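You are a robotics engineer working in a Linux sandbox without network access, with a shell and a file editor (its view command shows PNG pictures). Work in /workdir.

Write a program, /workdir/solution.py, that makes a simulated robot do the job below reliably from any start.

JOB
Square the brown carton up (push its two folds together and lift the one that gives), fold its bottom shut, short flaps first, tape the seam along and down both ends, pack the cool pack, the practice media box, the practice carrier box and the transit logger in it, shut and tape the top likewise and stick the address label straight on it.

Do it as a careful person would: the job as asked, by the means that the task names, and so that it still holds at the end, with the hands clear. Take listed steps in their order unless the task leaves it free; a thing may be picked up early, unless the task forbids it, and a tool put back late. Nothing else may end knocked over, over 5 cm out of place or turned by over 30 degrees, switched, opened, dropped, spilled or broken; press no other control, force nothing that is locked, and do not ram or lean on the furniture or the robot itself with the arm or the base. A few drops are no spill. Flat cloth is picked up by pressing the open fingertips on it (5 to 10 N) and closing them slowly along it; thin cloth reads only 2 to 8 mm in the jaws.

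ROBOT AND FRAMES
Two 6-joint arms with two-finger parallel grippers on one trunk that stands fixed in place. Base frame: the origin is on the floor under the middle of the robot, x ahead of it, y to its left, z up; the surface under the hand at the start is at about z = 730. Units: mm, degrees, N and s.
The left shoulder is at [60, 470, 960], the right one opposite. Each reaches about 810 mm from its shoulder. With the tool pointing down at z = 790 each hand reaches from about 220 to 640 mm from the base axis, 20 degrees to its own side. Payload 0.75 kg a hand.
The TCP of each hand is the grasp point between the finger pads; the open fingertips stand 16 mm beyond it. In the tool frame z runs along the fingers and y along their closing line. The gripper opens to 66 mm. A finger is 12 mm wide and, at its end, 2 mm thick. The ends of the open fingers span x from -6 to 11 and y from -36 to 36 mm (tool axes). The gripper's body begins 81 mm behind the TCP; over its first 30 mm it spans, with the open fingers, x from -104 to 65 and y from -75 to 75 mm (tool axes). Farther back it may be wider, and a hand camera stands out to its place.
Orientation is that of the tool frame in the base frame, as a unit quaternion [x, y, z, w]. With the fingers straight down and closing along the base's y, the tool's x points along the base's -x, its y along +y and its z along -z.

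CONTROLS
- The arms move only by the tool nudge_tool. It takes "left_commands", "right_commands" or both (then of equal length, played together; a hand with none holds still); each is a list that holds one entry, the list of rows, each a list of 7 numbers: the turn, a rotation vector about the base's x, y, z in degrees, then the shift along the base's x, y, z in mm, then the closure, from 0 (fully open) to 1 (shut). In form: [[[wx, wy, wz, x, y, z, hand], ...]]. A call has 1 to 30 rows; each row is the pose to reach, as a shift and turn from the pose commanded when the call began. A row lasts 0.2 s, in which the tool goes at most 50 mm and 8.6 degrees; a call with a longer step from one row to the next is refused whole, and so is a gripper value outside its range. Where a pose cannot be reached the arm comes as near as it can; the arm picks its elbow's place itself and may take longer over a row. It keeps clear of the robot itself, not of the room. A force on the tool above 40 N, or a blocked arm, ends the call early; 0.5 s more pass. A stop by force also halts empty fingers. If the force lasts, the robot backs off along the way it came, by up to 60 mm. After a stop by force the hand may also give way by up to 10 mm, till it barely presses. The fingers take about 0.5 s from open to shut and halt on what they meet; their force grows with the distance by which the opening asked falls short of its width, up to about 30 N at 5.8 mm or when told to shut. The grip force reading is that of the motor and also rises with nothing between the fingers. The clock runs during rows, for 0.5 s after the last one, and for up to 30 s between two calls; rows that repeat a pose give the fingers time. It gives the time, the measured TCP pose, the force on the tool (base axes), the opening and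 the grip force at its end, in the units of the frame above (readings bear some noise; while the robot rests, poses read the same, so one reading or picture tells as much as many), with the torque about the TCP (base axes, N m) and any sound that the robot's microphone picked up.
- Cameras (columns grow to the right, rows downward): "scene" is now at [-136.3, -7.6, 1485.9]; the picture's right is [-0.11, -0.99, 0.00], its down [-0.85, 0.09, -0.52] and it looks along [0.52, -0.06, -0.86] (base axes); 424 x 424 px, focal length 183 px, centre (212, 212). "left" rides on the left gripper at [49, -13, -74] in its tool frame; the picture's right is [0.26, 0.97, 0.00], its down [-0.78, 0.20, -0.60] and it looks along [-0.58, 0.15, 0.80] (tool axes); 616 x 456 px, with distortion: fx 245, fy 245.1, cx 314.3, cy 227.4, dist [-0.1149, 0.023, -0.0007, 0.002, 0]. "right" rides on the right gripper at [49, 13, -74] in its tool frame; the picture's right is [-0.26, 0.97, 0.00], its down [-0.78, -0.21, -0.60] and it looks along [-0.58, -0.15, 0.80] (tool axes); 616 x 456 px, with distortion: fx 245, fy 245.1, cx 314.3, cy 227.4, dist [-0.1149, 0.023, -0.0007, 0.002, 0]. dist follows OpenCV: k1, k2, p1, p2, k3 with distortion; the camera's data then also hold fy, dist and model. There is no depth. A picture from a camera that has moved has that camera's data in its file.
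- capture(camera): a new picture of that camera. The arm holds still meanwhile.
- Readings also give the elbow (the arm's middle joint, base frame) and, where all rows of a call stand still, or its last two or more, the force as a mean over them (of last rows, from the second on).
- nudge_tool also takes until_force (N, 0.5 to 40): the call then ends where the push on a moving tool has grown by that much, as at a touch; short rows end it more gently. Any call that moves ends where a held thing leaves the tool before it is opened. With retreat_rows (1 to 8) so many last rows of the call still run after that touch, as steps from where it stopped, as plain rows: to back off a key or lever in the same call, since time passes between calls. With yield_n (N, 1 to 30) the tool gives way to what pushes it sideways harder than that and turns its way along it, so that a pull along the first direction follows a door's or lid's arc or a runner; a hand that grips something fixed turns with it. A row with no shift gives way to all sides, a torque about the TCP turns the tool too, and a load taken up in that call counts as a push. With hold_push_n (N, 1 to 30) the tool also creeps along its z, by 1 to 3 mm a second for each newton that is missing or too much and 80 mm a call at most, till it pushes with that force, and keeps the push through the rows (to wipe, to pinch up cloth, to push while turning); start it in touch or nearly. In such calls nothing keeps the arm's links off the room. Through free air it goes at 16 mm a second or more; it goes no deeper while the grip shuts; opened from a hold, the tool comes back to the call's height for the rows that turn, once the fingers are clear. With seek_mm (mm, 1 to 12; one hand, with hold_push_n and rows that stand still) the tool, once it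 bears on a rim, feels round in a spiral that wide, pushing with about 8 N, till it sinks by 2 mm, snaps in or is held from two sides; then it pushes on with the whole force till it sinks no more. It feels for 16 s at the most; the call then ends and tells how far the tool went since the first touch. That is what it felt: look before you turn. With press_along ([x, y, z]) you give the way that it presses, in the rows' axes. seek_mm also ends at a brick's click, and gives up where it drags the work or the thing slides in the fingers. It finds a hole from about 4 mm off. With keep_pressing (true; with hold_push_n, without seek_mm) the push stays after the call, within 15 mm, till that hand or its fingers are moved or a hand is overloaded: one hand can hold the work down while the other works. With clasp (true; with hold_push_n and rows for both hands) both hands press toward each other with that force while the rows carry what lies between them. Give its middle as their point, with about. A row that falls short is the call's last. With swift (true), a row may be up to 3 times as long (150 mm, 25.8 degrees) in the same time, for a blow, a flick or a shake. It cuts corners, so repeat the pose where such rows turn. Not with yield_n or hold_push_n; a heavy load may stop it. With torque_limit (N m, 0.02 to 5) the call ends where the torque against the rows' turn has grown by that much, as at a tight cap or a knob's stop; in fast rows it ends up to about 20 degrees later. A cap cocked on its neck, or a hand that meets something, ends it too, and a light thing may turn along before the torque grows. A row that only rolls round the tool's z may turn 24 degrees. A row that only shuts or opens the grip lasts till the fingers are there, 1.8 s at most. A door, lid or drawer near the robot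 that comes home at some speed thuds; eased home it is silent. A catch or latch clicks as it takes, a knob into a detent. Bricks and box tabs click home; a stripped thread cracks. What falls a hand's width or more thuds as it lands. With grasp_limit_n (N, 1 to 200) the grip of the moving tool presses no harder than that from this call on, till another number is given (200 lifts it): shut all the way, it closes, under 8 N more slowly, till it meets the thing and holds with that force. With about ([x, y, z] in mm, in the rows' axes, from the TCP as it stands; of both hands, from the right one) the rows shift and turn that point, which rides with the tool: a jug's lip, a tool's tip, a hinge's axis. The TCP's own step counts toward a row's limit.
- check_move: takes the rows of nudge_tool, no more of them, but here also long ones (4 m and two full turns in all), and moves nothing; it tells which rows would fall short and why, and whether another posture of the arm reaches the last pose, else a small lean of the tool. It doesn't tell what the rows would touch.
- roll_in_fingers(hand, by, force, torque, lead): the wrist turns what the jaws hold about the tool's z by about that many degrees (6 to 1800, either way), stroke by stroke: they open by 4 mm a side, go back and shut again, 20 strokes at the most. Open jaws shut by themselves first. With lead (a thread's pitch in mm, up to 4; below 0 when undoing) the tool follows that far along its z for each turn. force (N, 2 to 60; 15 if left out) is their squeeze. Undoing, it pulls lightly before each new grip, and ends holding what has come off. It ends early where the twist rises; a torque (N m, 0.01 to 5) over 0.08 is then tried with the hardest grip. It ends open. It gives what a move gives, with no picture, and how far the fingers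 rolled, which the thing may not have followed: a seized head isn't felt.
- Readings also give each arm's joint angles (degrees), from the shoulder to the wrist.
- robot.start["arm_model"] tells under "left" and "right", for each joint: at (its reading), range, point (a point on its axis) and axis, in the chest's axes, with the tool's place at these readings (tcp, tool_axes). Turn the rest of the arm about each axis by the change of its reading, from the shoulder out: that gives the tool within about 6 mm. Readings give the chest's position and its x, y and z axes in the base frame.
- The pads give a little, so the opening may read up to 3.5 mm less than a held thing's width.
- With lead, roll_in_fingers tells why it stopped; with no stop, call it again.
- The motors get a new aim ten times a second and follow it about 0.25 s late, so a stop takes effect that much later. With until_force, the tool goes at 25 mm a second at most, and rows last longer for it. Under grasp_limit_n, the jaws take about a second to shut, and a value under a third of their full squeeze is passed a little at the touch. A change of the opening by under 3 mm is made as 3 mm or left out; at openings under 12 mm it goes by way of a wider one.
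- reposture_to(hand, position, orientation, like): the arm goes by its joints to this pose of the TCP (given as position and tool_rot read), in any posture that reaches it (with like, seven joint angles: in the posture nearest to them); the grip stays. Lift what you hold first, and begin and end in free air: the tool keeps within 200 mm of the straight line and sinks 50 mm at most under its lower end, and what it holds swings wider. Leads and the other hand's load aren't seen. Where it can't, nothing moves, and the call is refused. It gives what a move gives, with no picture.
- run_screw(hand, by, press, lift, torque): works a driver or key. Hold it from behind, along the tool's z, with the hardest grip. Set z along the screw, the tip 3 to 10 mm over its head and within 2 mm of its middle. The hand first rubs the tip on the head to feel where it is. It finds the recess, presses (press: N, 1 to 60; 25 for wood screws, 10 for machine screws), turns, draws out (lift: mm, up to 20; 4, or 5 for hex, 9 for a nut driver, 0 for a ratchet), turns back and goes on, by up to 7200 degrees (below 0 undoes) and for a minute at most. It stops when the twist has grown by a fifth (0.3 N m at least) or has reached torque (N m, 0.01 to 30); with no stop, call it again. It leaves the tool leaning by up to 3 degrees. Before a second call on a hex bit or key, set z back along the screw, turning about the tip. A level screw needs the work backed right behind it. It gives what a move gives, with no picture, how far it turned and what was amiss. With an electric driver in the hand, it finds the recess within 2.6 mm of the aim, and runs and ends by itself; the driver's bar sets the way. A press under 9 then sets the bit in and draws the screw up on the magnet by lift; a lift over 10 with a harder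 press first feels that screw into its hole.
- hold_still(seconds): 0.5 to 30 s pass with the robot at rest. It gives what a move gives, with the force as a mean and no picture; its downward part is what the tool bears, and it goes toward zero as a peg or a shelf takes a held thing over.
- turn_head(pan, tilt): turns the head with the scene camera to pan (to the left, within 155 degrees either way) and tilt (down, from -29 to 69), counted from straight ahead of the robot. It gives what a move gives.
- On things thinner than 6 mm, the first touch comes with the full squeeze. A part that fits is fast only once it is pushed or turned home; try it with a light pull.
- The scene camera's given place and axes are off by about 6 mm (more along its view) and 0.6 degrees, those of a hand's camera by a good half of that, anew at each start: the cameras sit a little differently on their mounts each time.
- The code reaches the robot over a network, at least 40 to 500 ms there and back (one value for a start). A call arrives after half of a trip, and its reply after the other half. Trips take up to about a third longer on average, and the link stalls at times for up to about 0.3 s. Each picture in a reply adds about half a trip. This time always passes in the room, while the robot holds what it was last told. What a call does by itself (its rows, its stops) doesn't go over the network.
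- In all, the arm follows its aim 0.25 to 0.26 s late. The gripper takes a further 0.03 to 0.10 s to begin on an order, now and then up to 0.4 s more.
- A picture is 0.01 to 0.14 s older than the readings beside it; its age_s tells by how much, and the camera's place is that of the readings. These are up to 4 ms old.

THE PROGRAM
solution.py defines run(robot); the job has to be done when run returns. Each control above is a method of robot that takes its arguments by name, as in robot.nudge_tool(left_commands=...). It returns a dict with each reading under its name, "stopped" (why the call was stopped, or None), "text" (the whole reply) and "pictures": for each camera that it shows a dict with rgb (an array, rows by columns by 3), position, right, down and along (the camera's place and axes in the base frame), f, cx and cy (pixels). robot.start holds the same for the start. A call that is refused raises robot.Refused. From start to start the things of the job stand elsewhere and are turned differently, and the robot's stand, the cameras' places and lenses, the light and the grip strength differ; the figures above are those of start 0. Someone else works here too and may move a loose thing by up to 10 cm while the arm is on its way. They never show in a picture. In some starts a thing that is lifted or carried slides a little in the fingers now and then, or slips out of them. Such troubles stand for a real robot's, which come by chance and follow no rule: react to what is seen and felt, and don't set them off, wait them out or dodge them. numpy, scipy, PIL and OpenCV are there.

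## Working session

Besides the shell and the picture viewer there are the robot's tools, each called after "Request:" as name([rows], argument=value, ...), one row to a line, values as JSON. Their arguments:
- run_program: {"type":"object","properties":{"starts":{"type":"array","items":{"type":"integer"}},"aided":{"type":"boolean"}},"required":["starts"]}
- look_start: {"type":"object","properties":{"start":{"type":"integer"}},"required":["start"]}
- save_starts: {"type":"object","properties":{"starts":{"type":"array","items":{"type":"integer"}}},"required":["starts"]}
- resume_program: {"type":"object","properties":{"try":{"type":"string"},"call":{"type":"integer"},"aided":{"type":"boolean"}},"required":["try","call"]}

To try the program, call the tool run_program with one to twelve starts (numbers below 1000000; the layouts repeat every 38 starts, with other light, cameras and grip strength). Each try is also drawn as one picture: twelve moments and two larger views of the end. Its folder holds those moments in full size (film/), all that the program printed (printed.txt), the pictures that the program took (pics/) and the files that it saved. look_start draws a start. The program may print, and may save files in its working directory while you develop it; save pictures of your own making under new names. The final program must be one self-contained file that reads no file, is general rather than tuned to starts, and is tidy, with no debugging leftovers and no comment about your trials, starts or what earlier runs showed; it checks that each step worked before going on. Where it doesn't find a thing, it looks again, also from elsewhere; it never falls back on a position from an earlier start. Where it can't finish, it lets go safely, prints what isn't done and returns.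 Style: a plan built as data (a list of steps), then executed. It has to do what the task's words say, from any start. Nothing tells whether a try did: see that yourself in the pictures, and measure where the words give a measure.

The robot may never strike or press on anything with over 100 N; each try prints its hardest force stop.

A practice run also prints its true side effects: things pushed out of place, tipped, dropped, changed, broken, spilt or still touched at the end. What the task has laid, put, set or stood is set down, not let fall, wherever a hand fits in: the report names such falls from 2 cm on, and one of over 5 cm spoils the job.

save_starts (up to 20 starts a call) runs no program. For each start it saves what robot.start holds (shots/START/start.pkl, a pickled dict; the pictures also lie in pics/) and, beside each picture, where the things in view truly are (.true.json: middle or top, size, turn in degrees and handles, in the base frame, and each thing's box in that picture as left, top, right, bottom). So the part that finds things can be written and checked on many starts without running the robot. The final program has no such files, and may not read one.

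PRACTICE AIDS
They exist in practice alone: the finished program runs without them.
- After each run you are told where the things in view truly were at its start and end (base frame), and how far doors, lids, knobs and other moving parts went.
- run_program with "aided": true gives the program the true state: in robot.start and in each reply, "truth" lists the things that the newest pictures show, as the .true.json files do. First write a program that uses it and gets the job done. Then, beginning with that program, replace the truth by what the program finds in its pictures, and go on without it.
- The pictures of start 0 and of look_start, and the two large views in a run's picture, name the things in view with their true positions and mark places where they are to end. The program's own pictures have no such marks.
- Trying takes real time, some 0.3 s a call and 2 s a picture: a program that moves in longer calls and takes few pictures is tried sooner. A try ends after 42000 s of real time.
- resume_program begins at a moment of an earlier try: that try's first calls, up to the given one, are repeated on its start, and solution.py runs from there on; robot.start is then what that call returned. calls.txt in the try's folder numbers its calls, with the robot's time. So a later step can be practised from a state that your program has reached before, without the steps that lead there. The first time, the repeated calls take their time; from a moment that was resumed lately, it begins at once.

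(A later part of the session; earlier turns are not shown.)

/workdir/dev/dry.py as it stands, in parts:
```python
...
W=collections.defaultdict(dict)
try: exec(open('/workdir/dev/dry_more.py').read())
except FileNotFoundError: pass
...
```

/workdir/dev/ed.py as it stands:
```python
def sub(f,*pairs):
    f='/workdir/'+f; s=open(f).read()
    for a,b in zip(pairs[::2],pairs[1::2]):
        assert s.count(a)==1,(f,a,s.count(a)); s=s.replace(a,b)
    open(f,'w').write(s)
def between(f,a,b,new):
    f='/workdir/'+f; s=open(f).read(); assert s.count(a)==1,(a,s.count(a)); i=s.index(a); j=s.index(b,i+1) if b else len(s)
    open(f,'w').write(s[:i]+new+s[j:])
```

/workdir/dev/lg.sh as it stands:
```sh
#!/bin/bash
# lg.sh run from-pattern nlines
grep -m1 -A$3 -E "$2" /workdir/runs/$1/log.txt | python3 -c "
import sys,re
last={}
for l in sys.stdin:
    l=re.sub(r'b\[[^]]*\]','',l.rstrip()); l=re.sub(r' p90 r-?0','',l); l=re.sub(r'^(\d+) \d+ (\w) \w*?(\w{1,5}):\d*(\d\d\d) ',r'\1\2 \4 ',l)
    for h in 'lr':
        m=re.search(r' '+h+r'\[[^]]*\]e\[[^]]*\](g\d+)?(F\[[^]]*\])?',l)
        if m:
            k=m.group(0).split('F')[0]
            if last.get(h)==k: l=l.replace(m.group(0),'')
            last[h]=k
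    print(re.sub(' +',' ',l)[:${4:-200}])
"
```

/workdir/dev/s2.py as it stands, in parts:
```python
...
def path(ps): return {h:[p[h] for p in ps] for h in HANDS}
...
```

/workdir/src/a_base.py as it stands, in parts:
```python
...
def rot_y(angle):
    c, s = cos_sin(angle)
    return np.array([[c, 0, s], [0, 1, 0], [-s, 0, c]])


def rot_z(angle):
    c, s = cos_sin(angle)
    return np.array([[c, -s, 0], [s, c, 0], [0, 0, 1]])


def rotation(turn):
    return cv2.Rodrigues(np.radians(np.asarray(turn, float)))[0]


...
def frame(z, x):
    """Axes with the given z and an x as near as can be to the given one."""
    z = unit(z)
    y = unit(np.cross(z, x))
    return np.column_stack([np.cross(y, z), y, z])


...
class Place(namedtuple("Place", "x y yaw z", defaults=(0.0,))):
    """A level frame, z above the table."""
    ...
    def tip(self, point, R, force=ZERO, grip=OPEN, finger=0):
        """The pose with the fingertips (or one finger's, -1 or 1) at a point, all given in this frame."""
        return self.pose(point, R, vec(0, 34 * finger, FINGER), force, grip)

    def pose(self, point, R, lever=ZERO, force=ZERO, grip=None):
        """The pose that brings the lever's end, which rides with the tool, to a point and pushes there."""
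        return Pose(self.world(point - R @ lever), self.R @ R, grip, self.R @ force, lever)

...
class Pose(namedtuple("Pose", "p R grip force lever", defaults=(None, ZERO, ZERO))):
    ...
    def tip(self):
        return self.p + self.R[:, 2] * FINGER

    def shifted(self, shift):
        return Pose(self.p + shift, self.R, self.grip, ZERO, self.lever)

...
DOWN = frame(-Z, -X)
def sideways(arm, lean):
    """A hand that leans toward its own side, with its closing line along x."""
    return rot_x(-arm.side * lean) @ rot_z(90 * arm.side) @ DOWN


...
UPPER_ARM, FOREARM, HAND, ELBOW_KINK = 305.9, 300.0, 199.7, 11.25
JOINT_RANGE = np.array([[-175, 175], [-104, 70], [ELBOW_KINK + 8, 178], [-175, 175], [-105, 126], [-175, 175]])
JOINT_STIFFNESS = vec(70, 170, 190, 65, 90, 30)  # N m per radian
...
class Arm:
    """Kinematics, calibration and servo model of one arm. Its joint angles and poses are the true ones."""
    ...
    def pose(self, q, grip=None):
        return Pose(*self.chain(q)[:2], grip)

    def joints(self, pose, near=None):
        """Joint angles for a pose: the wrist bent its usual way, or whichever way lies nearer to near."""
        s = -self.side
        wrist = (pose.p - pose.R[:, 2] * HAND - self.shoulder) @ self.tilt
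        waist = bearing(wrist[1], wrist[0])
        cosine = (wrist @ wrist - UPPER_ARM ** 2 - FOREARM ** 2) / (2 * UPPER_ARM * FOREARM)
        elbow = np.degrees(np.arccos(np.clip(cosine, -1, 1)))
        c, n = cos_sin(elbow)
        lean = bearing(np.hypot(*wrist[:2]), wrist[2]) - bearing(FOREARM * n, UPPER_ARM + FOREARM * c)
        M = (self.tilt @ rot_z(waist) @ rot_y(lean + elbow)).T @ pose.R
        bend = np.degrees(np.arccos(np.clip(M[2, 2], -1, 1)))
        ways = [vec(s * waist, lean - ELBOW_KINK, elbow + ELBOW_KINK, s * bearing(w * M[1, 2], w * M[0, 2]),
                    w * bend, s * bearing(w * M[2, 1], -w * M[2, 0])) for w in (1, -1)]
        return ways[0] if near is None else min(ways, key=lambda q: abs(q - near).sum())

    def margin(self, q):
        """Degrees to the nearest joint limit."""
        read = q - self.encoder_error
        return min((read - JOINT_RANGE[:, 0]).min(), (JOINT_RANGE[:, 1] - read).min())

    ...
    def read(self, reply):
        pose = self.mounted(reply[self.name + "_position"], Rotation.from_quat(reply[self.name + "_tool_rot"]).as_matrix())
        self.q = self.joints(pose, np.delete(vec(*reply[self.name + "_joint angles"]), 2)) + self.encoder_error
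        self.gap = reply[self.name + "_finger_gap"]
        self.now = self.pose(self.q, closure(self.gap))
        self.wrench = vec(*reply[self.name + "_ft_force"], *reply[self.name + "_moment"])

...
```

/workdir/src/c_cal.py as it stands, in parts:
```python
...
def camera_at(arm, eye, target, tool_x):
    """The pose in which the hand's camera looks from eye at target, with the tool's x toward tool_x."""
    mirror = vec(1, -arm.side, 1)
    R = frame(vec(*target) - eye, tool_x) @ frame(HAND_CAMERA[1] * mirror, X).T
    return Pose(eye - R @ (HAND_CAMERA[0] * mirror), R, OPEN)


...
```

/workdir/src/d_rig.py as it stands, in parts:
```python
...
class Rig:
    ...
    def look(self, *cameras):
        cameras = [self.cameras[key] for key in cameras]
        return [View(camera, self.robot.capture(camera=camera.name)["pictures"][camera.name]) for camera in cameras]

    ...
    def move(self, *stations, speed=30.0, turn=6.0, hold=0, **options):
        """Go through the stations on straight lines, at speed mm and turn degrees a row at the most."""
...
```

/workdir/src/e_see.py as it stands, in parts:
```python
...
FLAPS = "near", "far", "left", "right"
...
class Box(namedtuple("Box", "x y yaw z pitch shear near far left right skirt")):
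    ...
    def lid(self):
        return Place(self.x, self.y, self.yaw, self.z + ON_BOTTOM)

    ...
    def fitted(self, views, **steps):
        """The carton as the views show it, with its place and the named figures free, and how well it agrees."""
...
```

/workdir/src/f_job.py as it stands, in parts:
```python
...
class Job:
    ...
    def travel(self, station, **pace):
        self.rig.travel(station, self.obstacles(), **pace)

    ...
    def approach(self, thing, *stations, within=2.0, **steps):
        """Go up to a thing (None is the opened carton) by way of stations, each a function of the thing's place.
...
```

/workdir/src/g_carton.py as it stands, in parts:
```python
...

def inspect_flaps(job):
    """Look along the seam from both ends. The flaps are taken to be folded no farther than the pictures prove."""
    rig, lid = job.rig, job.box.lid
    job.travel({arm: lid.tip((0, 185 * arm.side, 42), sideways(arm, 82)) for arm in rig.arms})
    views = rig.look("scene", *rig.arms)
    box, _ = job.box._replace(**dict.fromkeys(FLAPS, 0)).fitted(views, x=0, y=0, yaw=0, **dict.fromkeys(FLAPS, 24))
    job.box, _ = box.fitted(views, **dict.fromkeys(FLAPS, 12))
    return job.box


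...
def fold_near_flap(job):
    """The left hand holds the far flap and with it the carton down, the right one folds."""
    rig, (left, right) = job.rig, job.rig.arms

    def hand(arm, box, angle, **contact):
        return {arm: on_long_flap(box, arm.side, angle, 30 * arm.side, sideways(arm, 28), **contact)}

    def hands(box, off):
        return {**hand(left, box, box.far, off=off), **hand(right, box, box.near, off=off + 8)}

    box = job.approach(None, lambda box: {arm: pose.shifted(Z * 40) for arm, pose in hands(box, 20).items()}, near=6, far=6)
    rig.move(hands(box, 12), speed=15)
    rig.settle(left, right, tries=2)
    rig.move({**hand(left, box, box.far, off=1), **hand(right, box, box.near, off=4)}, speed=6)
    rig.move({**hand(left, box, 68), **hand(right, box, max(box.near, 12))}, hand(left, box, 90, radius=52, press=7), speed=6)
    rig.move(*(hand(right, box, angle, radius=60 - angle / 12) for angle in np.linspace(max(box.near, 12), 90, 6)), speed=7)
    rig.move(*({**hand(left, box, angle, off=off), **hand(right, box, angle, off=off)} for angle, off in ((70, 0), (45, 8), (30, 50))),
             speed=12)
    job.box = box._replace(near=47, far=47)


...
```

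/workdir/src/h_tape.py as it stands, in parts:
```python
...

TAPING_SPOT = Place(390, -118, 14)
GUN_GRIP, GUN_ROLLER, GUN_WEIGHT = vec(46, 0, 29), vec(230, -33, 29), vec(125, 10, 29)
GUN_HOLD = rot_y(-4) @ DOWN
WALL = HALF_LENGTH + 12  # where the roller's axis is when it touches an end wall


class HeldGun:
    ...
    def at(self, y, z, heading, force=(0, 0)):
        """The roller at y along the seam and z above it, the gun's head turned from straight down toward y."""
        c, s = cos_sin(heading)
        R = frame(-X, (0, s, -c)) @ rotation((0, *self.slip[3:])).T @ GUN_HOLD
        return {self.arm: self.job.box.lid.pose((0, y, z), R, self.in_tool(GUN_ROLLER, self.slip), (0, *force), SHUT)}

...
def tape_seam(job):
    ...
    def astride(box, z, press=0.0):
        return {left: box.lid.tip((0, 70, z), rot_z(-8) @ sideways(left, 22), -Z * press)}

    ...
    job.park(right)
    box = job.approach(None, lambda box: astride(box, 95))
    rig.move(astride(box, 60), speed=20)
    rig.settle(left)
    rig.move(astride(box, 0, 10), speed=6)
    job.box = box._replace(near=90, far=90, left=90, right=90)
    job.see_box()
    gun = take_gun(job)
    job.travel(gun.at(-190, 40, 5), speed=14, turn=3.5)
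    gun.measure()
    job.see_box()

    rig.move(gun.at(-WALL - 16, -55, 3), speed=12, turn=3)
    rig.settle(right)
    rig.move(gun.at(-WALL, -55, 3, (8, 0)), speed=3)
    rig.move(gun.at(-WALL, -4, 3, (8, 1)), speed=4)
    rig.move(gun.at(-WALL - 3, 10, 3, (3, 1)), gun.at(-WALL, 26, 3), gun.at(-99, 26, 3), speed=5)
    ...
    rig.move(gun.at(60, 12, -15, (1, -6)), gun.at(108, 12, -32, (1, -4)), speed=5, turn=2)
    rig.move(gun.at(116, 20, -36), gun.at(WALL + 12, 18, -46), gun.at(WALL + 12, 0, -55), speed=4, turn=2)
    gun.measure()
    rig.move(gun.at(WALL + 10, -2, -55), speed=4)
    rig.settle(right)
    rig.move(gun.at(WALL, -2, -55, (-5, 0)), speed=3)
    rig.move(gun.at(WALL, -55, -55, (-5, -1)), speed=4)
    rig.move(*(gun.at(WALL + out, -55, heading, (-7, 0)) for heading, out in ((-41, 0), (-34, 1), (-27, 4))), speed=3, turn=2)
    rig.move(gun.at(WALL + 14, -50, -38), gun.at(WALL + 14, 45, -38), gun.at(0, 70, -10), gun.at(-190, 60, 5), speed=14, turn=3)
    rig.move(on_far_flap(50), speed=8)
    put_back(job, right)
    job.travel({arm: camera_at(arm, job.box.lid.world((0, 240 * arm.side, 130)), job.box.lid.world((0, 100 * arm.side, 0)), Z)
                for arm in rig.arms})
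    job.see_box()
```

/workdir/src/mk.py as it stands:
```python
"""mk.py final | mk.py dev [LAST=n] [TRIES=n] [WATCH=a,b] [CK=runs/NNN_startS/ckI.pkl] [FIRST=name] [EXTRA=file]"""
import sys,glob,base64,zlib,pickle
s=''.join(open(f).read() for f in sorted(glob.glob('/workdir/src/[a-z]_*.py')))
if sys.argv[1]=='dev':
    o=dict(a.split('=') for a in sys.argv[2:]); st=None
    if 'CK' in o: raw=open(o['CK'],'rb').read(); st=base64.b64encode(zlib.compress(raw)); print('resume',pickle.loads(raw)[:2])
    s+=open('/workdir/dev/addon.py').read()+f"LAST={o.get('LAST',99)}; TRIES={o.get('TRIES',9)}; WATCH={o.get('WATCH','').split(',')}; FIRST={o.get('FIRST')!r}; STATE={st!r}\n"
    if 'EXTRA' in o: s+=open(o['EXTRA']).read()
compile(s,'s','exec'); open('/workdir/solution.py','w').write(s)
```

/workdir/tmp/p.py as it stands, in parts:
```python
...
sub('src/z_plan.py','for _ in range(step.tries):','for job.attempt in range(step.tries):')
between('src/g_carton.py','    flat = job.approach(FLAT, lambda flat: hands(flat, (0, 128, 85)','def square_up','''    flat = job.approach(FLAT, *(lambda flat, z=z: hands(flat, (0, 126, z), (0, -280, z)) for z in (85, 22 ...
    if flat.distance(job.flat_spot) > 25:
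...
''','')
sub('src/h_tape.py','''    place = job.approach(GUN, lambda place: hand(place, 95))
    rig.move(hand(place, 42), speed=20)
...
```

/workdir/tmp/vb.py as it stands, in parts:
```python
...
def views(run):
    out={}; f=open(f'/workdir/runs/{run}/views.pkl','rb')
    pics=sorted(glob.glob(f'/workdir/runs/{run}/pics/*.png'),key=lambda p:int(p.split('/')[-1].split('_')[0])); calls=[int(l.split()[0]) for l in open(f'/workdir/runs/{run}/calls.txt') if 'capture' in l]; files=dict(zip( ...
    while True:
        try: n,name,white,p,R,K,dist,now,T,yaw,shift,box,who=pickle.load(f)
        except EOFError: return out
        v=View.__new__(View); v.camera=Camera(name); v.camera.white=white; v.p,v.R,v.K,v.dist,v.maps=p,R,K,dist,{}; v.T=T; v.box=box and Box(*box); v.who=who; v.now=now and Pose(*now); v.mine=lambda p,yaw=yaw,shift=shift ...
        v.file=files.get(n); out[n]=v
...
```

```bash
cd /workdir && dev/lg.sh 089_start3 "t inspect" 140 150 | sed 's/lb90 rb90//; s/ 126\]/]/g' | grep -v "^[0-9]*s [0-9]*$"
```

```text
158t 325 l[1 186 43]e[1 1 -1] r[-1 -184 45]e[-1 1 1]
 box [363 -37 7] s-2 [-1 1 54 48] 0.98 T[361 -37 7] s-2 lb54 rb48
 box [362 -34 8] s-2 [1 1 54 47] 0.98 T[361 -37 7] s-2 lb54 rb48
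162t 349 l[-75 119 112]e[-1 -1 -3] r[70 -120 111]e[2 0 1]
 box [362 -36 7] s-2 [2 -2 54 47] 0.98 T[361 -37 7] s-2 lb54 rb48
166m 350 l[-75 84 54]e[-1 0 -1] r[71 -83 52]e[1 1 2] T[361 -37 7] s-2 lb54 rb48
168m 351 l[-75 85 26]e[-1 1 0] r[61 -86 24]e[2 0 2] T[361 -37 7] s-3 lb54 rb48
171s 352 r[59 -86 22]e[0 0 0]
172m 353 l[-75 86 -12]e[-1 2 -4] r[57 -85 -10]e[-2 1 -2] T[363 -36 7] s-3 lb108 rb109
174m 354 l[-74 86 -12]e[0 2 -4] r[32 -67 22]e[-2 2 2] T[363 -36 8] s-3 bb45 lb107 rb99
176m 355 l[32 27 68]e[2 2 2] r[31 -66 22]e[-3 2 2] T[362 -36 8] s-3 bb46 lb95 rb99
178m 356 l[16 25 48]e[2 0 -2] r[30 -66 22]e[-3 3 2] T[362 -36 8] s-3 bb46 lb95 rb99
180s 357 l[14 26 50]e[0 1 0] r[31 -66 22]e[-3 2 2]
181m 358 l[-3 25 35]e[1 0 5] r[28 -65 21]e[-5 3 2] T[361 -36 8] s-3 bb55 lb85 rb100
183m 359 l[-7 25 34]e[-3 0 4] r[12 -122 44]e[-2 1 0] T[358 -37 8] s-3 bb56 lb85 rb93 ft2
185m 360 l[-14 25 2]e[-5 0 -1] r[12 -137 52]e[-2 0 -1] T[362 -36 8] s-2 bb90 
187m 361 l[6 47 90]e[1 2 0] r[12 -137 52]e[-2 0 0] T[361 -36 8] s-2 bb45 lb84 rb88
189t 325 l[-2 187 41]e[-2 2 -3] r[0 -185 45]e[0 0 1]
 box [362 -36 7] s-2 [1 47 84 87] 0.98 T[361 -36 8] s-2 bb45 lb84 rb88
 box [362 -31 8] s-2 [0 47 84 77] 0.98 T[361 -36 8] s-2 bb45 lb84 rb88
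193t 375 l[55 30 103]e[3 0 8]g0 r[-108 -29 96]e[0 1 0]g0
 box [362 -35 6] s-2 [1 46 84 77] 0.98 T[361 -36 8] s-2 bb45 lb84 rb88
197m 376 l[46 29 50]e[-1 -1 0]g0 r[-100 -29 56]e[-1 1 -1]g0 T[361 -36 8] s-2 bb45 lb84 rb88
199m 378 l[41 30 42]e[1 0 0]g0 r[-85 -29 57]e[-3 1 0]g0 T[362 -35 8] s-2 bb45 lb84 rb88
201m 379 l[31 35 2]e[6 5 -1]g0F[2 2 27] r[-70 -29 57]e[-2 1 1]g0 T[370 -32 12] s-3 bb90 fb4  bt3 ft-3
203m 380 l[33 35 2]e[8 5 -1]g0F[-1 4 24] r[-27 -23 6]e[-3 7 3]g0 T[372 -31 12] s-3 bb90 fb84  bt5 ft-4
205m 381 l[96 32 75]e[1 2 1]g0 r[-95 -32 75]e[0 -2 0]g0 T[375 -37 16] s-2 bb52 fb42 lb88 rb88
207t 325 l[0 188 40]e[0 3 -4] r[-1 -185 46]e[-1 0 2]
 box [362 -35 6] s-2 [54 80 65 63] 0.90 T[375 -37 16] s-2 bb52 fb42 lb88 rb88
 box [377 -34 16] s-2 [42 54 87 94] 0.98 T[375 -37 16] s-2 bb52 fb42 lb88 rb88
== 4 tape the bottom call 211 clock 302 10:21:16
212t 227 l[7 170 48]e[0 1 1] r[-7 -171 47]e[0 0 -1]
 box [376 -39 15] s-2 [42 54 87 94] 0.98 T[375 -37 16] s-2 bb52 fb42 lb88 rb88
216m 227 l[3 137 -23]e[-3 1 0] r[-7 -137 -22]e[-1 1 1]
 box [374 -37 16] s-2 [42 54 87 94] 0.98 T[375 -37 16] s-2 bb52 fb42 lb88 rb88
220s 227 l[10 134 -23]e[0 0 -1] r[-8 -139 -22]e[-1 1 0]
221m 229 l[9 113 -19]e[5 -2 3] r[-3 -115 -20]e[2 0 2]
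222m 230 l[6 32 -18]e[4 0 2] r[-18 -196 -17]e[-2 2 2]
223m 231 l[5 30 -19]e[3 -2 3] r[-18 -197 -22]e[-2 1 0]
224m 232 l[9 87 48]e[3 0 0] r[-20 -253 49]e[0 0 1]
 box [396 -120 14] s-2 [42 54 87 94] 0.98 T[394 -118 15] s-2 bb51 fb42 lb88 rb88
228t 472 l[5 173 47]e[3 0 0] r[-125 -333 74]e[0 0 1]
230t 473 l[5 70 100]e[5 0 4]
 box [396 -118 14] s-2 [42 54 87 94] 0.97 T[394 -118 15] s-2 bb51 fb42 lb88 rb88
234m 474 l[2 67 60]e[2 -3 -2] r[-123 -336 74]e[0 0 1] T[394 -118 15] s-2 bb51 fb42 lb88 rb88
238s 475 l[-1 69 65]e[-1 -1 4]
239m 476 l[-3 68 2]e[-3 -2 0]F[-2 3 23] T[394 -118 15] s-3 bb90 fb90 
 box [396 -119 15] s-2 [90 90 90 90] 0.98 T[394 -118 15] s-3 bb90 fb90 
244t 439 l[377 -52 179]e[-3 -2 0] r[400 -418 106]e[0 1 -2]g38
 find tape gun [354 -427 9] T[351 -428 9 29 0]
247m 439 r[401 -418 55]e[0 1 0]g38
 find tape gun [354 -427 9] T[351 -428 9 29 0]
250m 439 r[400 -419 12]e[-1 0 -1]g38
 find tape gun [352 -426 9] T[351 -428 9 29 0]
253m 443 r[400 -419 12]e[-1 0 -1]g22
 gun [ 0.4 -0.9 -0.4 0.6 0. ] [0 -1 -2] T[-2 -1 1 0 0]
255m 450 r[403 -418 74]e[3 1 1]g22 roller[110 -342 -89]
256m 451 r[401 -418 214]e[1 1 1]g22 roller[109 -341 51]
258t 480 l[-1 69 2]e[-3 -1 0] r[15 -240 228]e[0 -1 6]g22 roller[3 -190 46]
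 gun [ 4.1 -0.4 1.4 3. -1. ] [3 -4 -8] T[-1 0 2 1 0]
 box [396 -119 15] s-2 [90 90 90 90] 0.99 T[394 -118 15] s-3 bb90 fb90 
263m 484 r[17 -186 135]e[-1 -1 4]g22 roller[3 -140 -50] T[394 -118 15] s-3 bb90 fb90  held[444 -302 135 360 88]
266s 485 r[18 -185 130]e[1 -1 0]g22 roller[1 -143 -56]
267m 486 r[17 -158 134]e[0 10 3]g22 roller[0 -117 -52] T[394 -118 15] s-3 bb90 fb90  held[439 -273 -175 360 88]
269m 487 r[16 -155 189]e[-2 13 7]g22 rip, rip roller[-2 -113 3] T[394 -118 15] s-3 bb90 fb90  held[436 -271 -174 415 88]
271m 488 r[18 -142 214]e[0 0 2]g22 roller[0 -98 28] T[394 -118 15] s-3 bb90 fb90  held[435 -258 168 439 88]
 gun [ 1.8 0.3 3.1 5. -1. ] [1 -3 -13] T[0 1 1 1 1]
274m 490 l[-1 69 2]e[-3 -2 0] r[20 -142 210]e[1 1 2]g22 roller[0 -99 28] T[394 -118 15] s-3 bb90 fb90  held[439 -257 -181 436 86]
277s 491 r[18 -143 208]e[-1 1 -1]g22 roller[-1 -101 25]
278m 492 r[20 -144 199]e[1 -1 4]g22 rip roller[3 -101 16] T[394 -118 15] s-3 bb90 fb90  held[440 -260 171 425 86]
280m 493 r[20 -42 202]e[1 -1 3]g22 rip, rip, rip roller[2 -30 15] T[394 -118 15] s-3 bb90 fb90  held[411 -153 -107 428 85]
282m 497 l[-1 70 44]e[-1 0 -3] r[20 -41 203]e[1 0 4]g22 roller[2 -30 15] T[393 -118 15] s-3 bb90 fb90  held[411 -152 -107 428 85]
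284m 498 l[59 91 38]e[-1 -1 1]g0 roller[2 -29 15] T[393 -118 15] s-3 bb90 fb90  held[411 -152 -107 428 85]
286s 499 l[59 91 35]e[-1 -1 -1]g0 roller[2 -29 15]
287m 500 l[58 92 4]e[-2 0 2]g0F[-6 6 24] r[20 -41 202]e[1 0 3]g22 roller[2 -29 15] T[393 -118 15] s-3 bb90 fb90  held[411 -152 -107 428 8
 box [394 -118 14] s-2 [90 90 90 90] 0.99 T[393 -118 15] s-3 bb90 fb90 
293m 502 l[57 93 4]e[-1 0 2]g0F[-6 6 25] r[14 181 184]e[-5 4 -2]g22 rip, rip, rip, rip, rip rip roller[-7 106 12] T[393 -118 15] s-3 bb90 fb90 lb9
296m 503 l[57 92 4]e[-2 0 2]g0F[-4 4 23] r[6 276 81]e[-13 7 -53]g22 roller[-16 130 -36] T[394 -118 15] s-3 bb90 fb90  held[312 188 -82 28
 gun [-0.4 0.2 2.8 3.5 -1.5] [-2 -5 -8] T[1 0 3 1 -1]
 STOP 299 stopped in row 2 (right hand): the force on the tool passed its limit at 40 N (the readings are from after the stop); the commanded pose is 
!! stopped in row 2 (right hand): the force on the tool passed its limit at 40 N
300m 546 l[50 90 4]e[-7 -3 0]g12 r[22 266 63]e[8 -9 1]g22 roller[-7 130 -60]
 STOP 301 stopped in row 4 (right hand): the force on the tool passed its limit at 40 N (the readings are from after the stop); the commanded pose is 
```

```bash
cd /workdir && grep -E "^29[3-9] |^30[01] " runs/089_start3/calls.txt | cut -c1-250; grep -A8 "^293 " runs/089_start3/log.txt | cut -c1-700; ls runs/089_start3 runs/089_start3/film; python3 - <<'E'
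exec(open('/workdir/tmp/vb.py').read())
V=views('089_start3'); a=Arm('right')
for n,v in V.items():
    if v.who[0]=='measure': print(n,a.joints(v.now),v.file)
E
```

```text
293 425.1 s nudge_tool
294 425.3 s capture
295 432.1 s nudge_tool
296 433.3 s nudge_tool
297 433.5 s capture
298 433.9 s capture
299 435.4 s nudge_tool
300 436.9 s nudge_tool
301 438.6 s nudge_tool
293 425 m tape_seam:1502 l[57 93 4]e[-1 0 2]g0F[-6 6 25] r[14 181 184]e[-5 4 -2]g22 rip, rip, rip, rip, rip rip roller[-7 106 12] T[393 -118 15 126] p90 r-0 s-3 bb90 fb90 lb90 rb90 held[345 85 -84 401 86]
296 433 m tape_seam:1503 l[57 92 4]e[-2 0 2]g0F[-4 4 23] r[6 276 81]e[-13 7 -53]g22  roller[-16 130 -36] T[394 -118 15 126] p90 r0 s-3 bb90 fb90 lb90 rb90 held[312 188 -82 281 85]
  gun [-0.4  0.2  2.8  3.5 -1.5] [-2 -5 -8] T[1 0 3 1 -1]
  STOP 299 stopped in row 2 (right hand): the force on the tool passed its limit at 40 N (the readings are from after the stop); the commanded pose is now the measured one
!! stopped in row 2 (right hand): the force on the tool passed its limit at 40 N
300 437 m let_go:1546 l[50 90 4]e[-7 -3 0]g12 r[22 266 63]e[8 -9 1]g22  roller[-7 130 -60] 
  STOP 301 stopped in row 4 (right hand): the force on the tool passed its limit at 40 N (the readings are from after the stop); the commanded pose is now the measured one
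runs/089_start3:
calls.txt
ck4.pkl
film
film.png
log.txt
pics
printed.txt
solution.py
views.pkl

runs/089_start3/film:
00_0s.png
01_64s.png
02_150s.png
03_227s.png
04_255s.png
05_299s.png
06_336s.png
07_354s.png
08_384s.png
09_398s.png
10_425s.png
11_439s.png
254 [  8.3  22.9 125.6   0.6  27.4  -1.7] /workdir/runs/089_start3/pics/281_right.png
259 [  17.8  -23.4  135.2 -172.5   18.4   -1.8] /workdir/runs/089_start3/pics/287_right.png
273 [  41.5  -17.3  130.2 -118.2   29.6  -52.5] /workdir/runs/089_start3/pics/301_right.png
298 [  83.9   66.8   24.8  -82.7   76.8 -153.3] /workdir/runs/089_start3/pics/326_right.png
```

```bash
cd /workdir && cat > tmp/e.py <<'E'
import sys; sys.path.insert(0,'/workdir/dev')
from ed import *
sub('src/a_base.py','[ELBOW_KINK + 8, 178]','[ELBOW_KINK + 5, 178]','np.clip(cosine, -1, 1)','np.clip(cosine, -1, 0.985)',
'return min((read - JOINT_RANGE[:, 0]).min(), (JOINT_RANGE[:, 1] - read).min())','return min((read - JOINT_RANGE[:, 0]).min(), (JOINT_RANGE[:, 1] - read).min(), q[2] - ELBOW_KINK - 16)',
'"""Degrees to the nearest joint limit."""','"""Degrees to the nearest joint limit, or to a stretched arm."""')
sub('src/h_tape.py','rotation((0, *self.slip[3:])).T @ GUN_HOLD\n        return {','rot_z(-self.slip[4]) @ GUN_HOLD\n        return {',
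'job.travel(gun.at(-190, 40, 5)','job.travel(gun.at(-160, 50, 3)','gun.at(-190, 60, 5)','gun.at(-160, 60, 3)')
between('src/g_carton.py','    views = rig.look("scene", *rig.arms)\n    box, _','    return job.box\n','''    views = rig.look("scene", *rig.arms)
    box, _ = job.box.fitted(views, **dict.fromkeys(FLAPS, 24))
    job.box, _ = box._replace(**dict.fromkeys(FLAPS, 0)).fitted(views, x=0, y=0, yaw=0, **dict.fromkeys(FLAPS, 24))
''')
sub('src/g_carton.py','''    rig.move({**hand(left, box, box.far, off=1), **hand(right, box, box.near, off=4)}, speed=6)
    rig.move({**hand(left, box, 68), **hand(right, box, max(box.near, 12))}, hand(left, box, 90, radius=52, press=7), speed=6)
    rig.move(*(hand(right, box, angle, radius=60 - angle / 12) for angle in np.linspace(max(box.near, 12), 90, 6)), speed=7)
''','''    rig.move(*sweep(left, box.far, 6), *sweep(right, box.near, 3), speed=7)
''','''    box = job.approach(None, lambda box: {arm: pose.shifted(Z * 40)''','''    def sweep(arm, start, press):
        return [hand(arm, box, angle, radius=62 - angle / 9, press=press * (angle == 90)) for angle in np.linspace(start, 90, 6)]

    box = job.approach(None, lambda box: {arm: pose.shifted(Z * 40)''')
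E
python3 tmp/e.py; cat > dev/dry_more.py <<'E'
import os
d=eval(os.environ.get('D','0,0,0')); TAPING_SPOT=Place(TAPING_SPOT.x+d[0],TAPING_SPOT.y+d[1],TAPING_SPOT.yaw+d[2])
E
for d in 0,0,0 8,8,-3 -8,-8,3 -8,8,3 8,-8,-3; do echo D=$d; D=$d python3 dev/dry.py "[3]" 1:5; done
```

```text
D=0,0,0
3 334; 
D=8,8,-3
3 337; 
tape_seam:109 r margin 3:-7 n1
tape_seam:111 r margin 3:-7 n1
tape_seam:112 r margin 3:-7 n1
tape_seam:113 r margin 3:-7 n1
tape_seam:114 r margin 3:2 n1
D=-8,-8,3
3 335; 
D=-8,8,3
3 334; 
D=8,-8,-3
3 334; 
tape_seam:79 l margin 3:-3 n1
```

```bash
cd /workdir && sed -i 's/TAPING_SPOT = Place(390, -118, 14)/TAPING_SPOT = Place(386, -120, 16)/' src/h_tape.py; for d in 0,0,0 6,6,-3 -6,-6,3; do echo D=$d; D=$d python3 dev/dry.py "[3,8]" | grep -v "set_down\|spread\|turn_over"; done
```

```text
D=0,0,0
3 749; 8 786; 
slide_box:162 r tape 3:2 8:2 n2
slide_box:163 r tape 3:2 8:2 n2
tape_seam:114 r plate 3:21 8:21 n2
tape_seam:115 r plate 3:22 8:22 n2
D=6,6,-3
3 747; 8 784; 
slide_box:162 r tape 3:2 8:2 n2
slide_box:163 r tape 3:2 8:2 n2
D=-6,-6,3
3 750; 8 787; 
tape_seam:119 l margin 3:-2 8:-2 n2
slide_box:162 r tape 3:2 8:2 n2
slide_box:163 r tape 3:2 8:2 n2
slide_box:163 l margin 3:2 8:2 n2
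tape_seam:86 r margin 3:3 8:3 n2
tape_seam:114 r plate 3:5 8:5 n2
tape_seam:115 r plate 3:7 8:7 n2
```

```bash
cd /workdir && sed -i 's/TAPING_SPOT = Place(386, -120, 16)/TAPING_SPOT = Place(402, -120, 16)/; s/rot_z(-8) @ sideways(left, 22)/rot_z(-8) @ sideways(left, 28)/' src/h_tape.py; for d in 0,0,0 6,6,-3 -6,-6,3 6,-6,-3; do echo D=$d; D=$d python3 dev/dry.py "[3]" | grep -v "set_down\|spread\|turn_over"; done; sed -n '119p' src/h_tape.py
```

```text
D=0,0,0
3 748; 
slide_box:162 r tape 3:2 n1
slide_box:163 r tape 3:2 n1
D=6,6,-3
3 747; 
tape_seam:109 r margin 3:1 n1
slide_box:162 r tape 3:2 n1
slide_box:163 r tape 3:2 n1
D=-6,-6,3
3 751; 
tape_seam:119 l margin 3:1 n1
slide_box:162 r tape 3:2 n1
slide_box:163 r tape 3:2 n1
tape_seam:86 r margin 3:0 n1
tape_seam:90 r margin 3:1 n1
tape_seam:114 r plate 3:19 n1
tape_seam:115 r plate 3:20 n1
tape_seam:116 r margin 3:0 n1
put_back:63 r margin 3:2 n1
D=6,-6,-3
3 748; 
slide_box:162 r tape 3:2 n1
slide_box:163 r tape 3:2 n1
tape_seam:106 l margin 3:2 n1
    job.travel({arm: camera_at(arm, job.box.lid.world((0, 240 * arm.side, 130)), job.box.lid.world((0, 100 * arm.side, 0)), Z)
```

```bash
cd /workdir && cat > tmp/e.py <<'E'
import sys; sys.path.insert(0,'/workdir/dev')
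from ed import *
sub('src/h_tape.py','''        R = frame(-X, (0, s, -c)) @ rot_z(-self.slip[4]) @ GUN_HOLD
        return {self.arm: self.job.box.lid.pose(''','''        lid = self.job.box.lid
        R = rot_z(np.clip(lid.yaw, *GUN_YAWS) - lid.yaw) @ frame(-X, (0, s, -c)) @ rot_z(-self.slip[4]) @ GUN_HOLD
        return {self.arm: lid.pose(''','GUN_HOLD = rot_y(-4) @ DOWN\n','GUN_HOLD = rot_y(-4) @ DOWN\nGUN_YAWS = 14, 17  # the wrist can follow the whole seam only between these\n',
'gun.at(-160, 50, 3)','gun.at(-145, 55, 3)','gun.at(-160, 60, 3)','gun.at(-145, 60, 3)')
between('src/h_tape.py','    job.travel({arm: camera_at(arm, job.box',None,'''    look_at_ends(job)
''')
between('src/g_carton.py','def inspect_flaps','    box, _ = job.box.fitted(views, **dict','''def look_at_ends(job):
    job.travel({arm: job.box.lid.tip((0, 185 * arm.side, 42), sideways(arm, 82)) for arm in job.rig.arms})
    return job.rig.look("scene", *job.rig.arms)


def inspect_flaps(job):
    """The flaps are taken to be folded no farther than the pictures prove."""
    views = look_at_ends(job)
''')
E
python3 tmp/e.py; D=-6,-6,3 python3 dev/dry.py "[3]" | grep -v "set_down\|spread\|turn_over"; python3 src/mk.py dev TRIES=1 WATCH=fold_far_flap,fold_near_flap,tape_seam,turn_over,spread_flaps,pack,set_down
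```

```text
3 749; 
slide_box:162 r tape 3:2 n1
slide_box:163 r tape 3:2 n1
tape_seam:116 r plate 3:23 n1
tape_seam:117 r plate 3:24 n1
look_at_ends:254 r tape 3:0 n1
```

Request:
run_program(starts=[3,6,14], aided=true)

```text
start 3: the program ran to its end; ended at 567 s after 376 calls; force stops 0; side effects: none; picture: runs/090_start3/film.png
truly, at the start (base frame, mm): brown carton middle [420.0, -15.0, 732.0], turned -90.0 degrees; cool pack middle [367.0, 174.0, 742.0], turned 162.0 degrees; brown carton inside top [375.0, -15.0, 808.0], turned -90.0 degrees; practice media box middle [363.0, 392.0, 749.0], turned -106.0 degrees; practice carrier box middle [549.0, 256.0, 743.0], turned -108.0 degrees; transit logger middle [432.0, 276.0, 739.0], turned 107.0 degrees; address label middle [375.0, -535.0, 806.0], turned -90.0 degrees; brown carton back bottom flap middle [331.0, -165.0, 741.0], turned to 0.0 degrees (shut 90.0, open 0.0); brown carton back wall middle [420.0, -165.0, 741.0], turned to 178.0 degrees (shut 90.0, open 0.0); brown carton front bottom flap middle [331.0, -15.0, 732.0], turned to 0.0 degrees (shut 90.0, open 0.0); brown carton left bottom flap middle [335.0, 20.0, 738.0], turned to 0.0 degrees (shut 90.0, open 0.0); brown carton left wall middle [420.0, 20.0, 738.0], turned to 2.0 degrees (shut 90.0, open 0.0); brown carton back top flap middle [509.0, -165.0, 741.0], turned to 0.0 degrees (shut 90.0, open 0.0); brown carton front top flap middle [509.0, -15.0, 732.0], turned to 0.0 degrees (shut 90.0, open 0.0); brown carton left top flap middle [505.0, 20.0, 738.0], turned to 0.0 degrees (shut 90.0, open 0.0); blue tape gun middle [444.0, -391.0, 759.0], turned 10.0 degrees
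truly, at the end (base frame, mm): brown carton middle [435.0, -23.0, 782.0], turned -82.0 degrees; cool pack middle [512.0, 401.0, 742.0], turned 180.0 degrees; practice media box middle [363.0, 392.0, 749.0], turned -106.0 degrees; practice carrier box middle [549.0, 256.0, 743.0], turned -108.0 degrees; transit logger middle [432.0, 276.0, 739.0], turned 107.0 degrees; address label middle [375.0, -535.0, 806.0], turned -90.0 degrees; label feeder middle [401.0, -535.0, 767.0], turned -90.0 degrees; blue tape gun middle [448.0, -389.0, 759.0], turned 10.0 degrees; brown carton left top flap middle [344.0, 75.0, 867.0], turned to 0.0 degrees (shut 90.0, open 0.0); brown carton right top flap middle [374.0, -147.0, 867.0], turned to 0.0 degrees (shut 90.0, open 0.0); brown carton left wall middle [344.0, 75.0, 782.0], turned to 87.9 degrees (shut 90.0, open 0.0); brown carton right wall middle [373.0, -147.0, 782.0], turned to 87.9 degrees (shut 90.0, open 0.0); brown carton front top flap middle [445.0, -22.0, 870.0], turned to -16.2 degrees (shut 90.0, open 0.0); brown carton left bottom flap middle [350.0, 37.0, 736.0], turned to 89.9 degrees (shut 90.0, open 0.0); brown carton right bottom flap middle [367.0, -109.0, 736.0], turned to 89.9 degrees (shut 90.0, open 0.0); brown carton back top flap middle [276.0, -50.0, 870.0], turned to -11.3 degrees (shut 90.0, open 0.0)
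truly, parts that move: brown carton back bottom flap turns from 90 (shut) to 0 (open) degrees: 0 at the start, 0 to 90.3 on the way, 90.2 at the end; brown carton back wall turns from 90 (shut) to 0 (open) degrees: 178 at the start, 45.7 to 178 on the way, 92.1 at the end; brown carton front bottom flap turns from 90 (shut) to 0 (open) degrees: 0 at the start, 0 to 90.3 on the way, 90.2 at the end; brown carton left bottom flap turns from 90 (shut) to 0 (open) degrees: 0 at the start, 0 to 108.1 on the way, 89.9 at the end; brown carton left wall turns from 90 (shut) to 0 (open) degrees: 2 at the start, 2 to 134.3 on the way, 87.9 at the end; brown carton back top flap turns from 90 (shut) to 0 (open) degrees: 0 at the start, -28.7 to 4.1 on the way, -11.3 at the end; brown carton front top flap turns from 90 (shut) to 0 (open) degrees: 0 at the start, -37.3 to 1.3 on the way, -16.2 at the end; brown carton left top flap turns from 90 (shut) to 0 (open) degrees: 0 at the start, 0 to 0 on the way, 0 at the end
pack the cool pack: the carton does not stand as it should
GAVE UP at 7

start 6: the program ran to its end; ended at 301 s after 225 calls; force stops 0; side effects: none; picture: runs/090_start6/film.png
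truly, at the start (base frame, mm): brown carton middle [354.0, -45.0, 732.0], turned -70.0 degrees; cool pack middle [340.0, 164.0, 742.0], turned -5.0 degrees; brown carton inside top [312.0, -60.0, 808.0], turned -70.0 degrees; practice media box middle [370.0, 318.0, 749.0], turned -1.0 degrees; practice carrier box middle [467.0, 161.0, 743.0], turned -95.0 degrees; transit logger middle [532.0, 330.0, 739.0], turned 173.0 degrees; address label middle [289.0, -543.0, 806.0], turned -96.0 degrees; brown carton left wall middle [342.0, -12.0, 738.0], turned to 2.0 degrees (shut 90.0, open 0.0); brown carton left top flap middle [422.0, 17.0, 738.0], turned to 0.0 degrees (shut 90.0, open 0.0); brown carton left bottom flap middle [262.0, -41.0, 738.0], turned to 0.0 degrees (shut 90.0, open 0.0); brown carton front bottom flap middle [270.0, -75.0, 732.0], turned to 0.0 degrees (shut 90.0, open 0.0); brown carton front top flap middle [437.0, -15.0, 732.0], turned to 0.0 degrees (shut 90.0, open 0.0); brown carton back bottom flap middle [322.0, -216.0, 741.0], turned to 0.0 degrees (shut 90.0, open 0.0); brown carton back wall middle [405.0, -186.0, 741.0], turned to 178.0 degrees (shut 90.0, open 0.0); brown carton back top flap middle [489.0, -155.0, 741.0], turned to 0.0 degrees (shut 90.0, open 0.0); blue tape gun middle [440.0, -366.0, 759.0], turned 8.0 degrees
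truly, at the end (base frame, mm): brown carton middle [324.0, -98.0, 856.0], turned -56.0 degrees; cool pack middle [453.0, 245.0, 742.0], turned 90.0 degrees; brown carton inside top [388.0, -54.0, 901.0], turned -56.0 degrees; practice media box middle [395.0, 337.0, 749.0], turned -8.0 degrees; practice carrier box middle [572.0, 245.0, 743.0], turned 45.0 degrees; transit logger middle [532.0, 330.0, 739.0], turned 173.0 degrees; address label middle [289.0, -543.0, 806.0], turned -96.0 degrees; label feeder middle [314.0, -546.0, 767.0], turned -96.0 degrees; blue tape gun middle [440.0, -366.0, 759.0], turned 8.0 degrees; brown carton left wall middle [326.0, 36.0, 856.0], turned to 87.5 degrees (shut 90.0, open 0.0); brown carton right wall middle [453.0, -149.0, 856.0], turned to 87.5 degrees (shut 90.0, open 0.0); brown carton left bottom flap middle [346.0, 4.0, 911.0], turned to 78.1 degrees (shut 90.0, open 0.0); brown carton right bottom flap middle [432.0, -117.0, 904.0], turned to 88.0 degrees (shut 90.0, open 0.0); brown carton front bottom flap middle [325.0, -97.0, 945.0], turned to 1.0 degrees (shut 90.0, open 0.0); brown carton left top flap middle [327.0, 35.0, 771.0], turned to 1.4 degrees (shut 90.0, open 0.0); brown carton right top flap middle [453.0, -150.0, 771.0], turned to -1.4 degrees (shut 90.0, open 0.0)
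truly, parts that move: brown carton left wall turns from 90 (shut) to 0 (open) degrees: 2 at the start, 2 to 135 on the way, 87.5 at the end; brown carton left top flap turns from 90 (shut) to 0 (open) degrees: 0 at the start, 0 to 1.8 on the way, 1.4 at the end; brown carton left bottom flap turns from 90 (shut) to 0 (open) degrees: 0 at the start, 0 to 108.3 on the way, 78.1 at the end; brown carton front bottom flap turns from 90 (shut) to 0 (open) degrees: 0 at the start, 0 to 6.6 on the way, 1 at the end; brown carton front top flap turns from 90 (shut) to 0 (open) degrees: 0 at the start, -1.2 to 2.9 on the way, -1.2 at the end; brown carton back bottom flap turns from 90 (shut) to 0 (open) degrees: 0 at the start, 0 to 47.3 on the way, 24.3 at the end; brown carton back wall turns from 90 (shut) to 0 (open) degrees: 178 at the start, 45 to 178 on the way, 92.5 at the end; brown carton back top flap turns from 90 (shut) to 0 (open) degrees: 0 at the start, -1.4 to 18.7 on the way, 6.7 at the end
tape the bottom: a pose was out of reach
GAVE UP at 4

start 14: the program ran to its end; ended at 582 s after 364 calls; force stops 0; side effects: none; picture: runs/090_start14/film.png
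truly, at the start (base frame, mm): brown carton middle [463.0, -82.0, 732.0], turned -86.0 degrees; cool pack middle [310.0, 312.0, 742.0], turned -128.0 degrees; brown carton inside top [418.0, -85.0, 808.0], turned -86.0 degrees; practice media box middle [458.0, 332.0, 749.0], turned -142.0 degrees; practice carrier box middle [512.0, 125.0, 743.0], turned -79.0 degrees; transit logger middle [331.0, 84.0, 739.0], turned 100.0 degrees; address label middle [426.0, -641.0, 806.0], turned -54.0 degrees; brown carton front bottom flap middle [374.0, -88.0, 732.0], turned to 0.0 degrees (shut 90.0, open 0.0); brown carton left bottom flap middle [376.0, -52.0, 738.0], turned to 0.0 degrees (shut 90.0, open 0.0); brown carton back bottom flap middle [384.0, -237.0, 741.0], turned to 0.0 degrees (shut 90.0, open 0.0); brown carton left wall middle [461.0, -47.0, 738.0], turned to 2.0 degrees (shut 90.0, open 0.0); brown carton back wall middle [473.0, -231.0, 741.0], turned to 178.0 degrees (shut 90.0, open 0.0); brown carton left top flap middle [545.0, -41.0, 738.0], turned to 0.0 degrees (shut 90.0, open 0.0); brown carton front top flap middle [552.0, -76.0, 732.0], turned to 0.0 degrees (shut 90.0, open 0.0); brown carton back top flap middle [561.0, -226.0, 741.0], turned to 0.0 degrees (shut 90.0, open 0.0); blue tape gun middle [437.0, -417.0, 759.0], turned 10.0 degrees
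truly, at the end (base frame, mm): brown carton middle [439.0, -23.0, 782.0], turned -84.0 degrees; cool pack middle [310.0, 312.0, 742.0], turned -128.0 degrees; practice media box middle [463.0, 334.0, 749.0], turned -140.0 degrees; practice carrier box middle [564.0, 251.0, 743.0], turned -45.0 degrees; transit logger middle [466.0, 236.0, 739.0], turned -178.0 degrees; address label middle [426.0, -641.0, 806.0], turned -54.0 degrees; blue tape gun middle [439.0, -417.0, 759.0], turned 10.0 degrees; label feeder middle [447.0, -626.0, 767.0], turned -54.0 degrees; brown carton left top flap middle [351.0, 78.0, 867.0], turned to -0.0 degrees (shut 90.0, open 0.0); brown carton right top flap middle [376.0, -144.0, 867.0], turned to 0.2 degrees (shut 90.0, open 0.0); brown carton left wall middle [351.0, 78.0, 782.0], turned to 88.5 degrees (shut 90.0, open 0.0); brown carton right wall middle [375.0, -145.0, 782.0], turned to 88.5 degrees (shut 90.0, open 0.0); brown carton left bottom flap middle [356.0, 40.0, 736.0], turned to 89.9 degrees (shut 90.0, open 0.0); brown carton front top flap middle [450.0, -22.0, 870.0], turned to -16.3 degrees (shut 90.0, open 0.0); brown carton back top flap middle [279.0, -44.0, 870.0], turned to -12.2 degrees (shut 90.0, open 0.0); brown carton right bottom flap middle [370.0, -107.0, 736.0], turned to 89.9 degrees (shut 90.0, open 0.0)
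truly, parts that move: brown carton front bottom flap turns from 90 (shut) to 0 (open) degrees: 0 at the start, 0 to 90.4 on the way, 90.2 at the end; brown carton left bottom flap turns from 90 (shut) to 0 (open) degrees: 0 at the start, 0 to 108.4 on the way, 89.9 at the end; brown carton back bottom flap turns from 90 (shut) to 0 (open) degrees: 0 at the start, 0 to 90.3 on the way, 90.2 at the end; brown carton left wall turns from 90 (shut) to 0 (open) degrees: 2 at the start, 2 to 135 on the way, 88.5 at the end; brown carton back wall turns from 90 (shut) to 0 (open) degrees: 178 at the start, 45 to 178 on the way, 91.5 at the end; brown carton left top flap turns from 90 (shut) to 0 (open) degrees: 0 at the start, 0 to 0 on the way, -0 at the end; brown carton front top flap turns from 90 (shut) to 0 (open) degrees: 0 at the start, -37.4 to 1.2 on the way, -16.3 at the end; brown carton back top flap turns from 90 (shut) to 0 (open) degrees: 0 at the start, -30 to 6.3 on the way, -12.2 at the end
spread the top flaps: the long flaps do not stay apart
GAVE UP at 6
```

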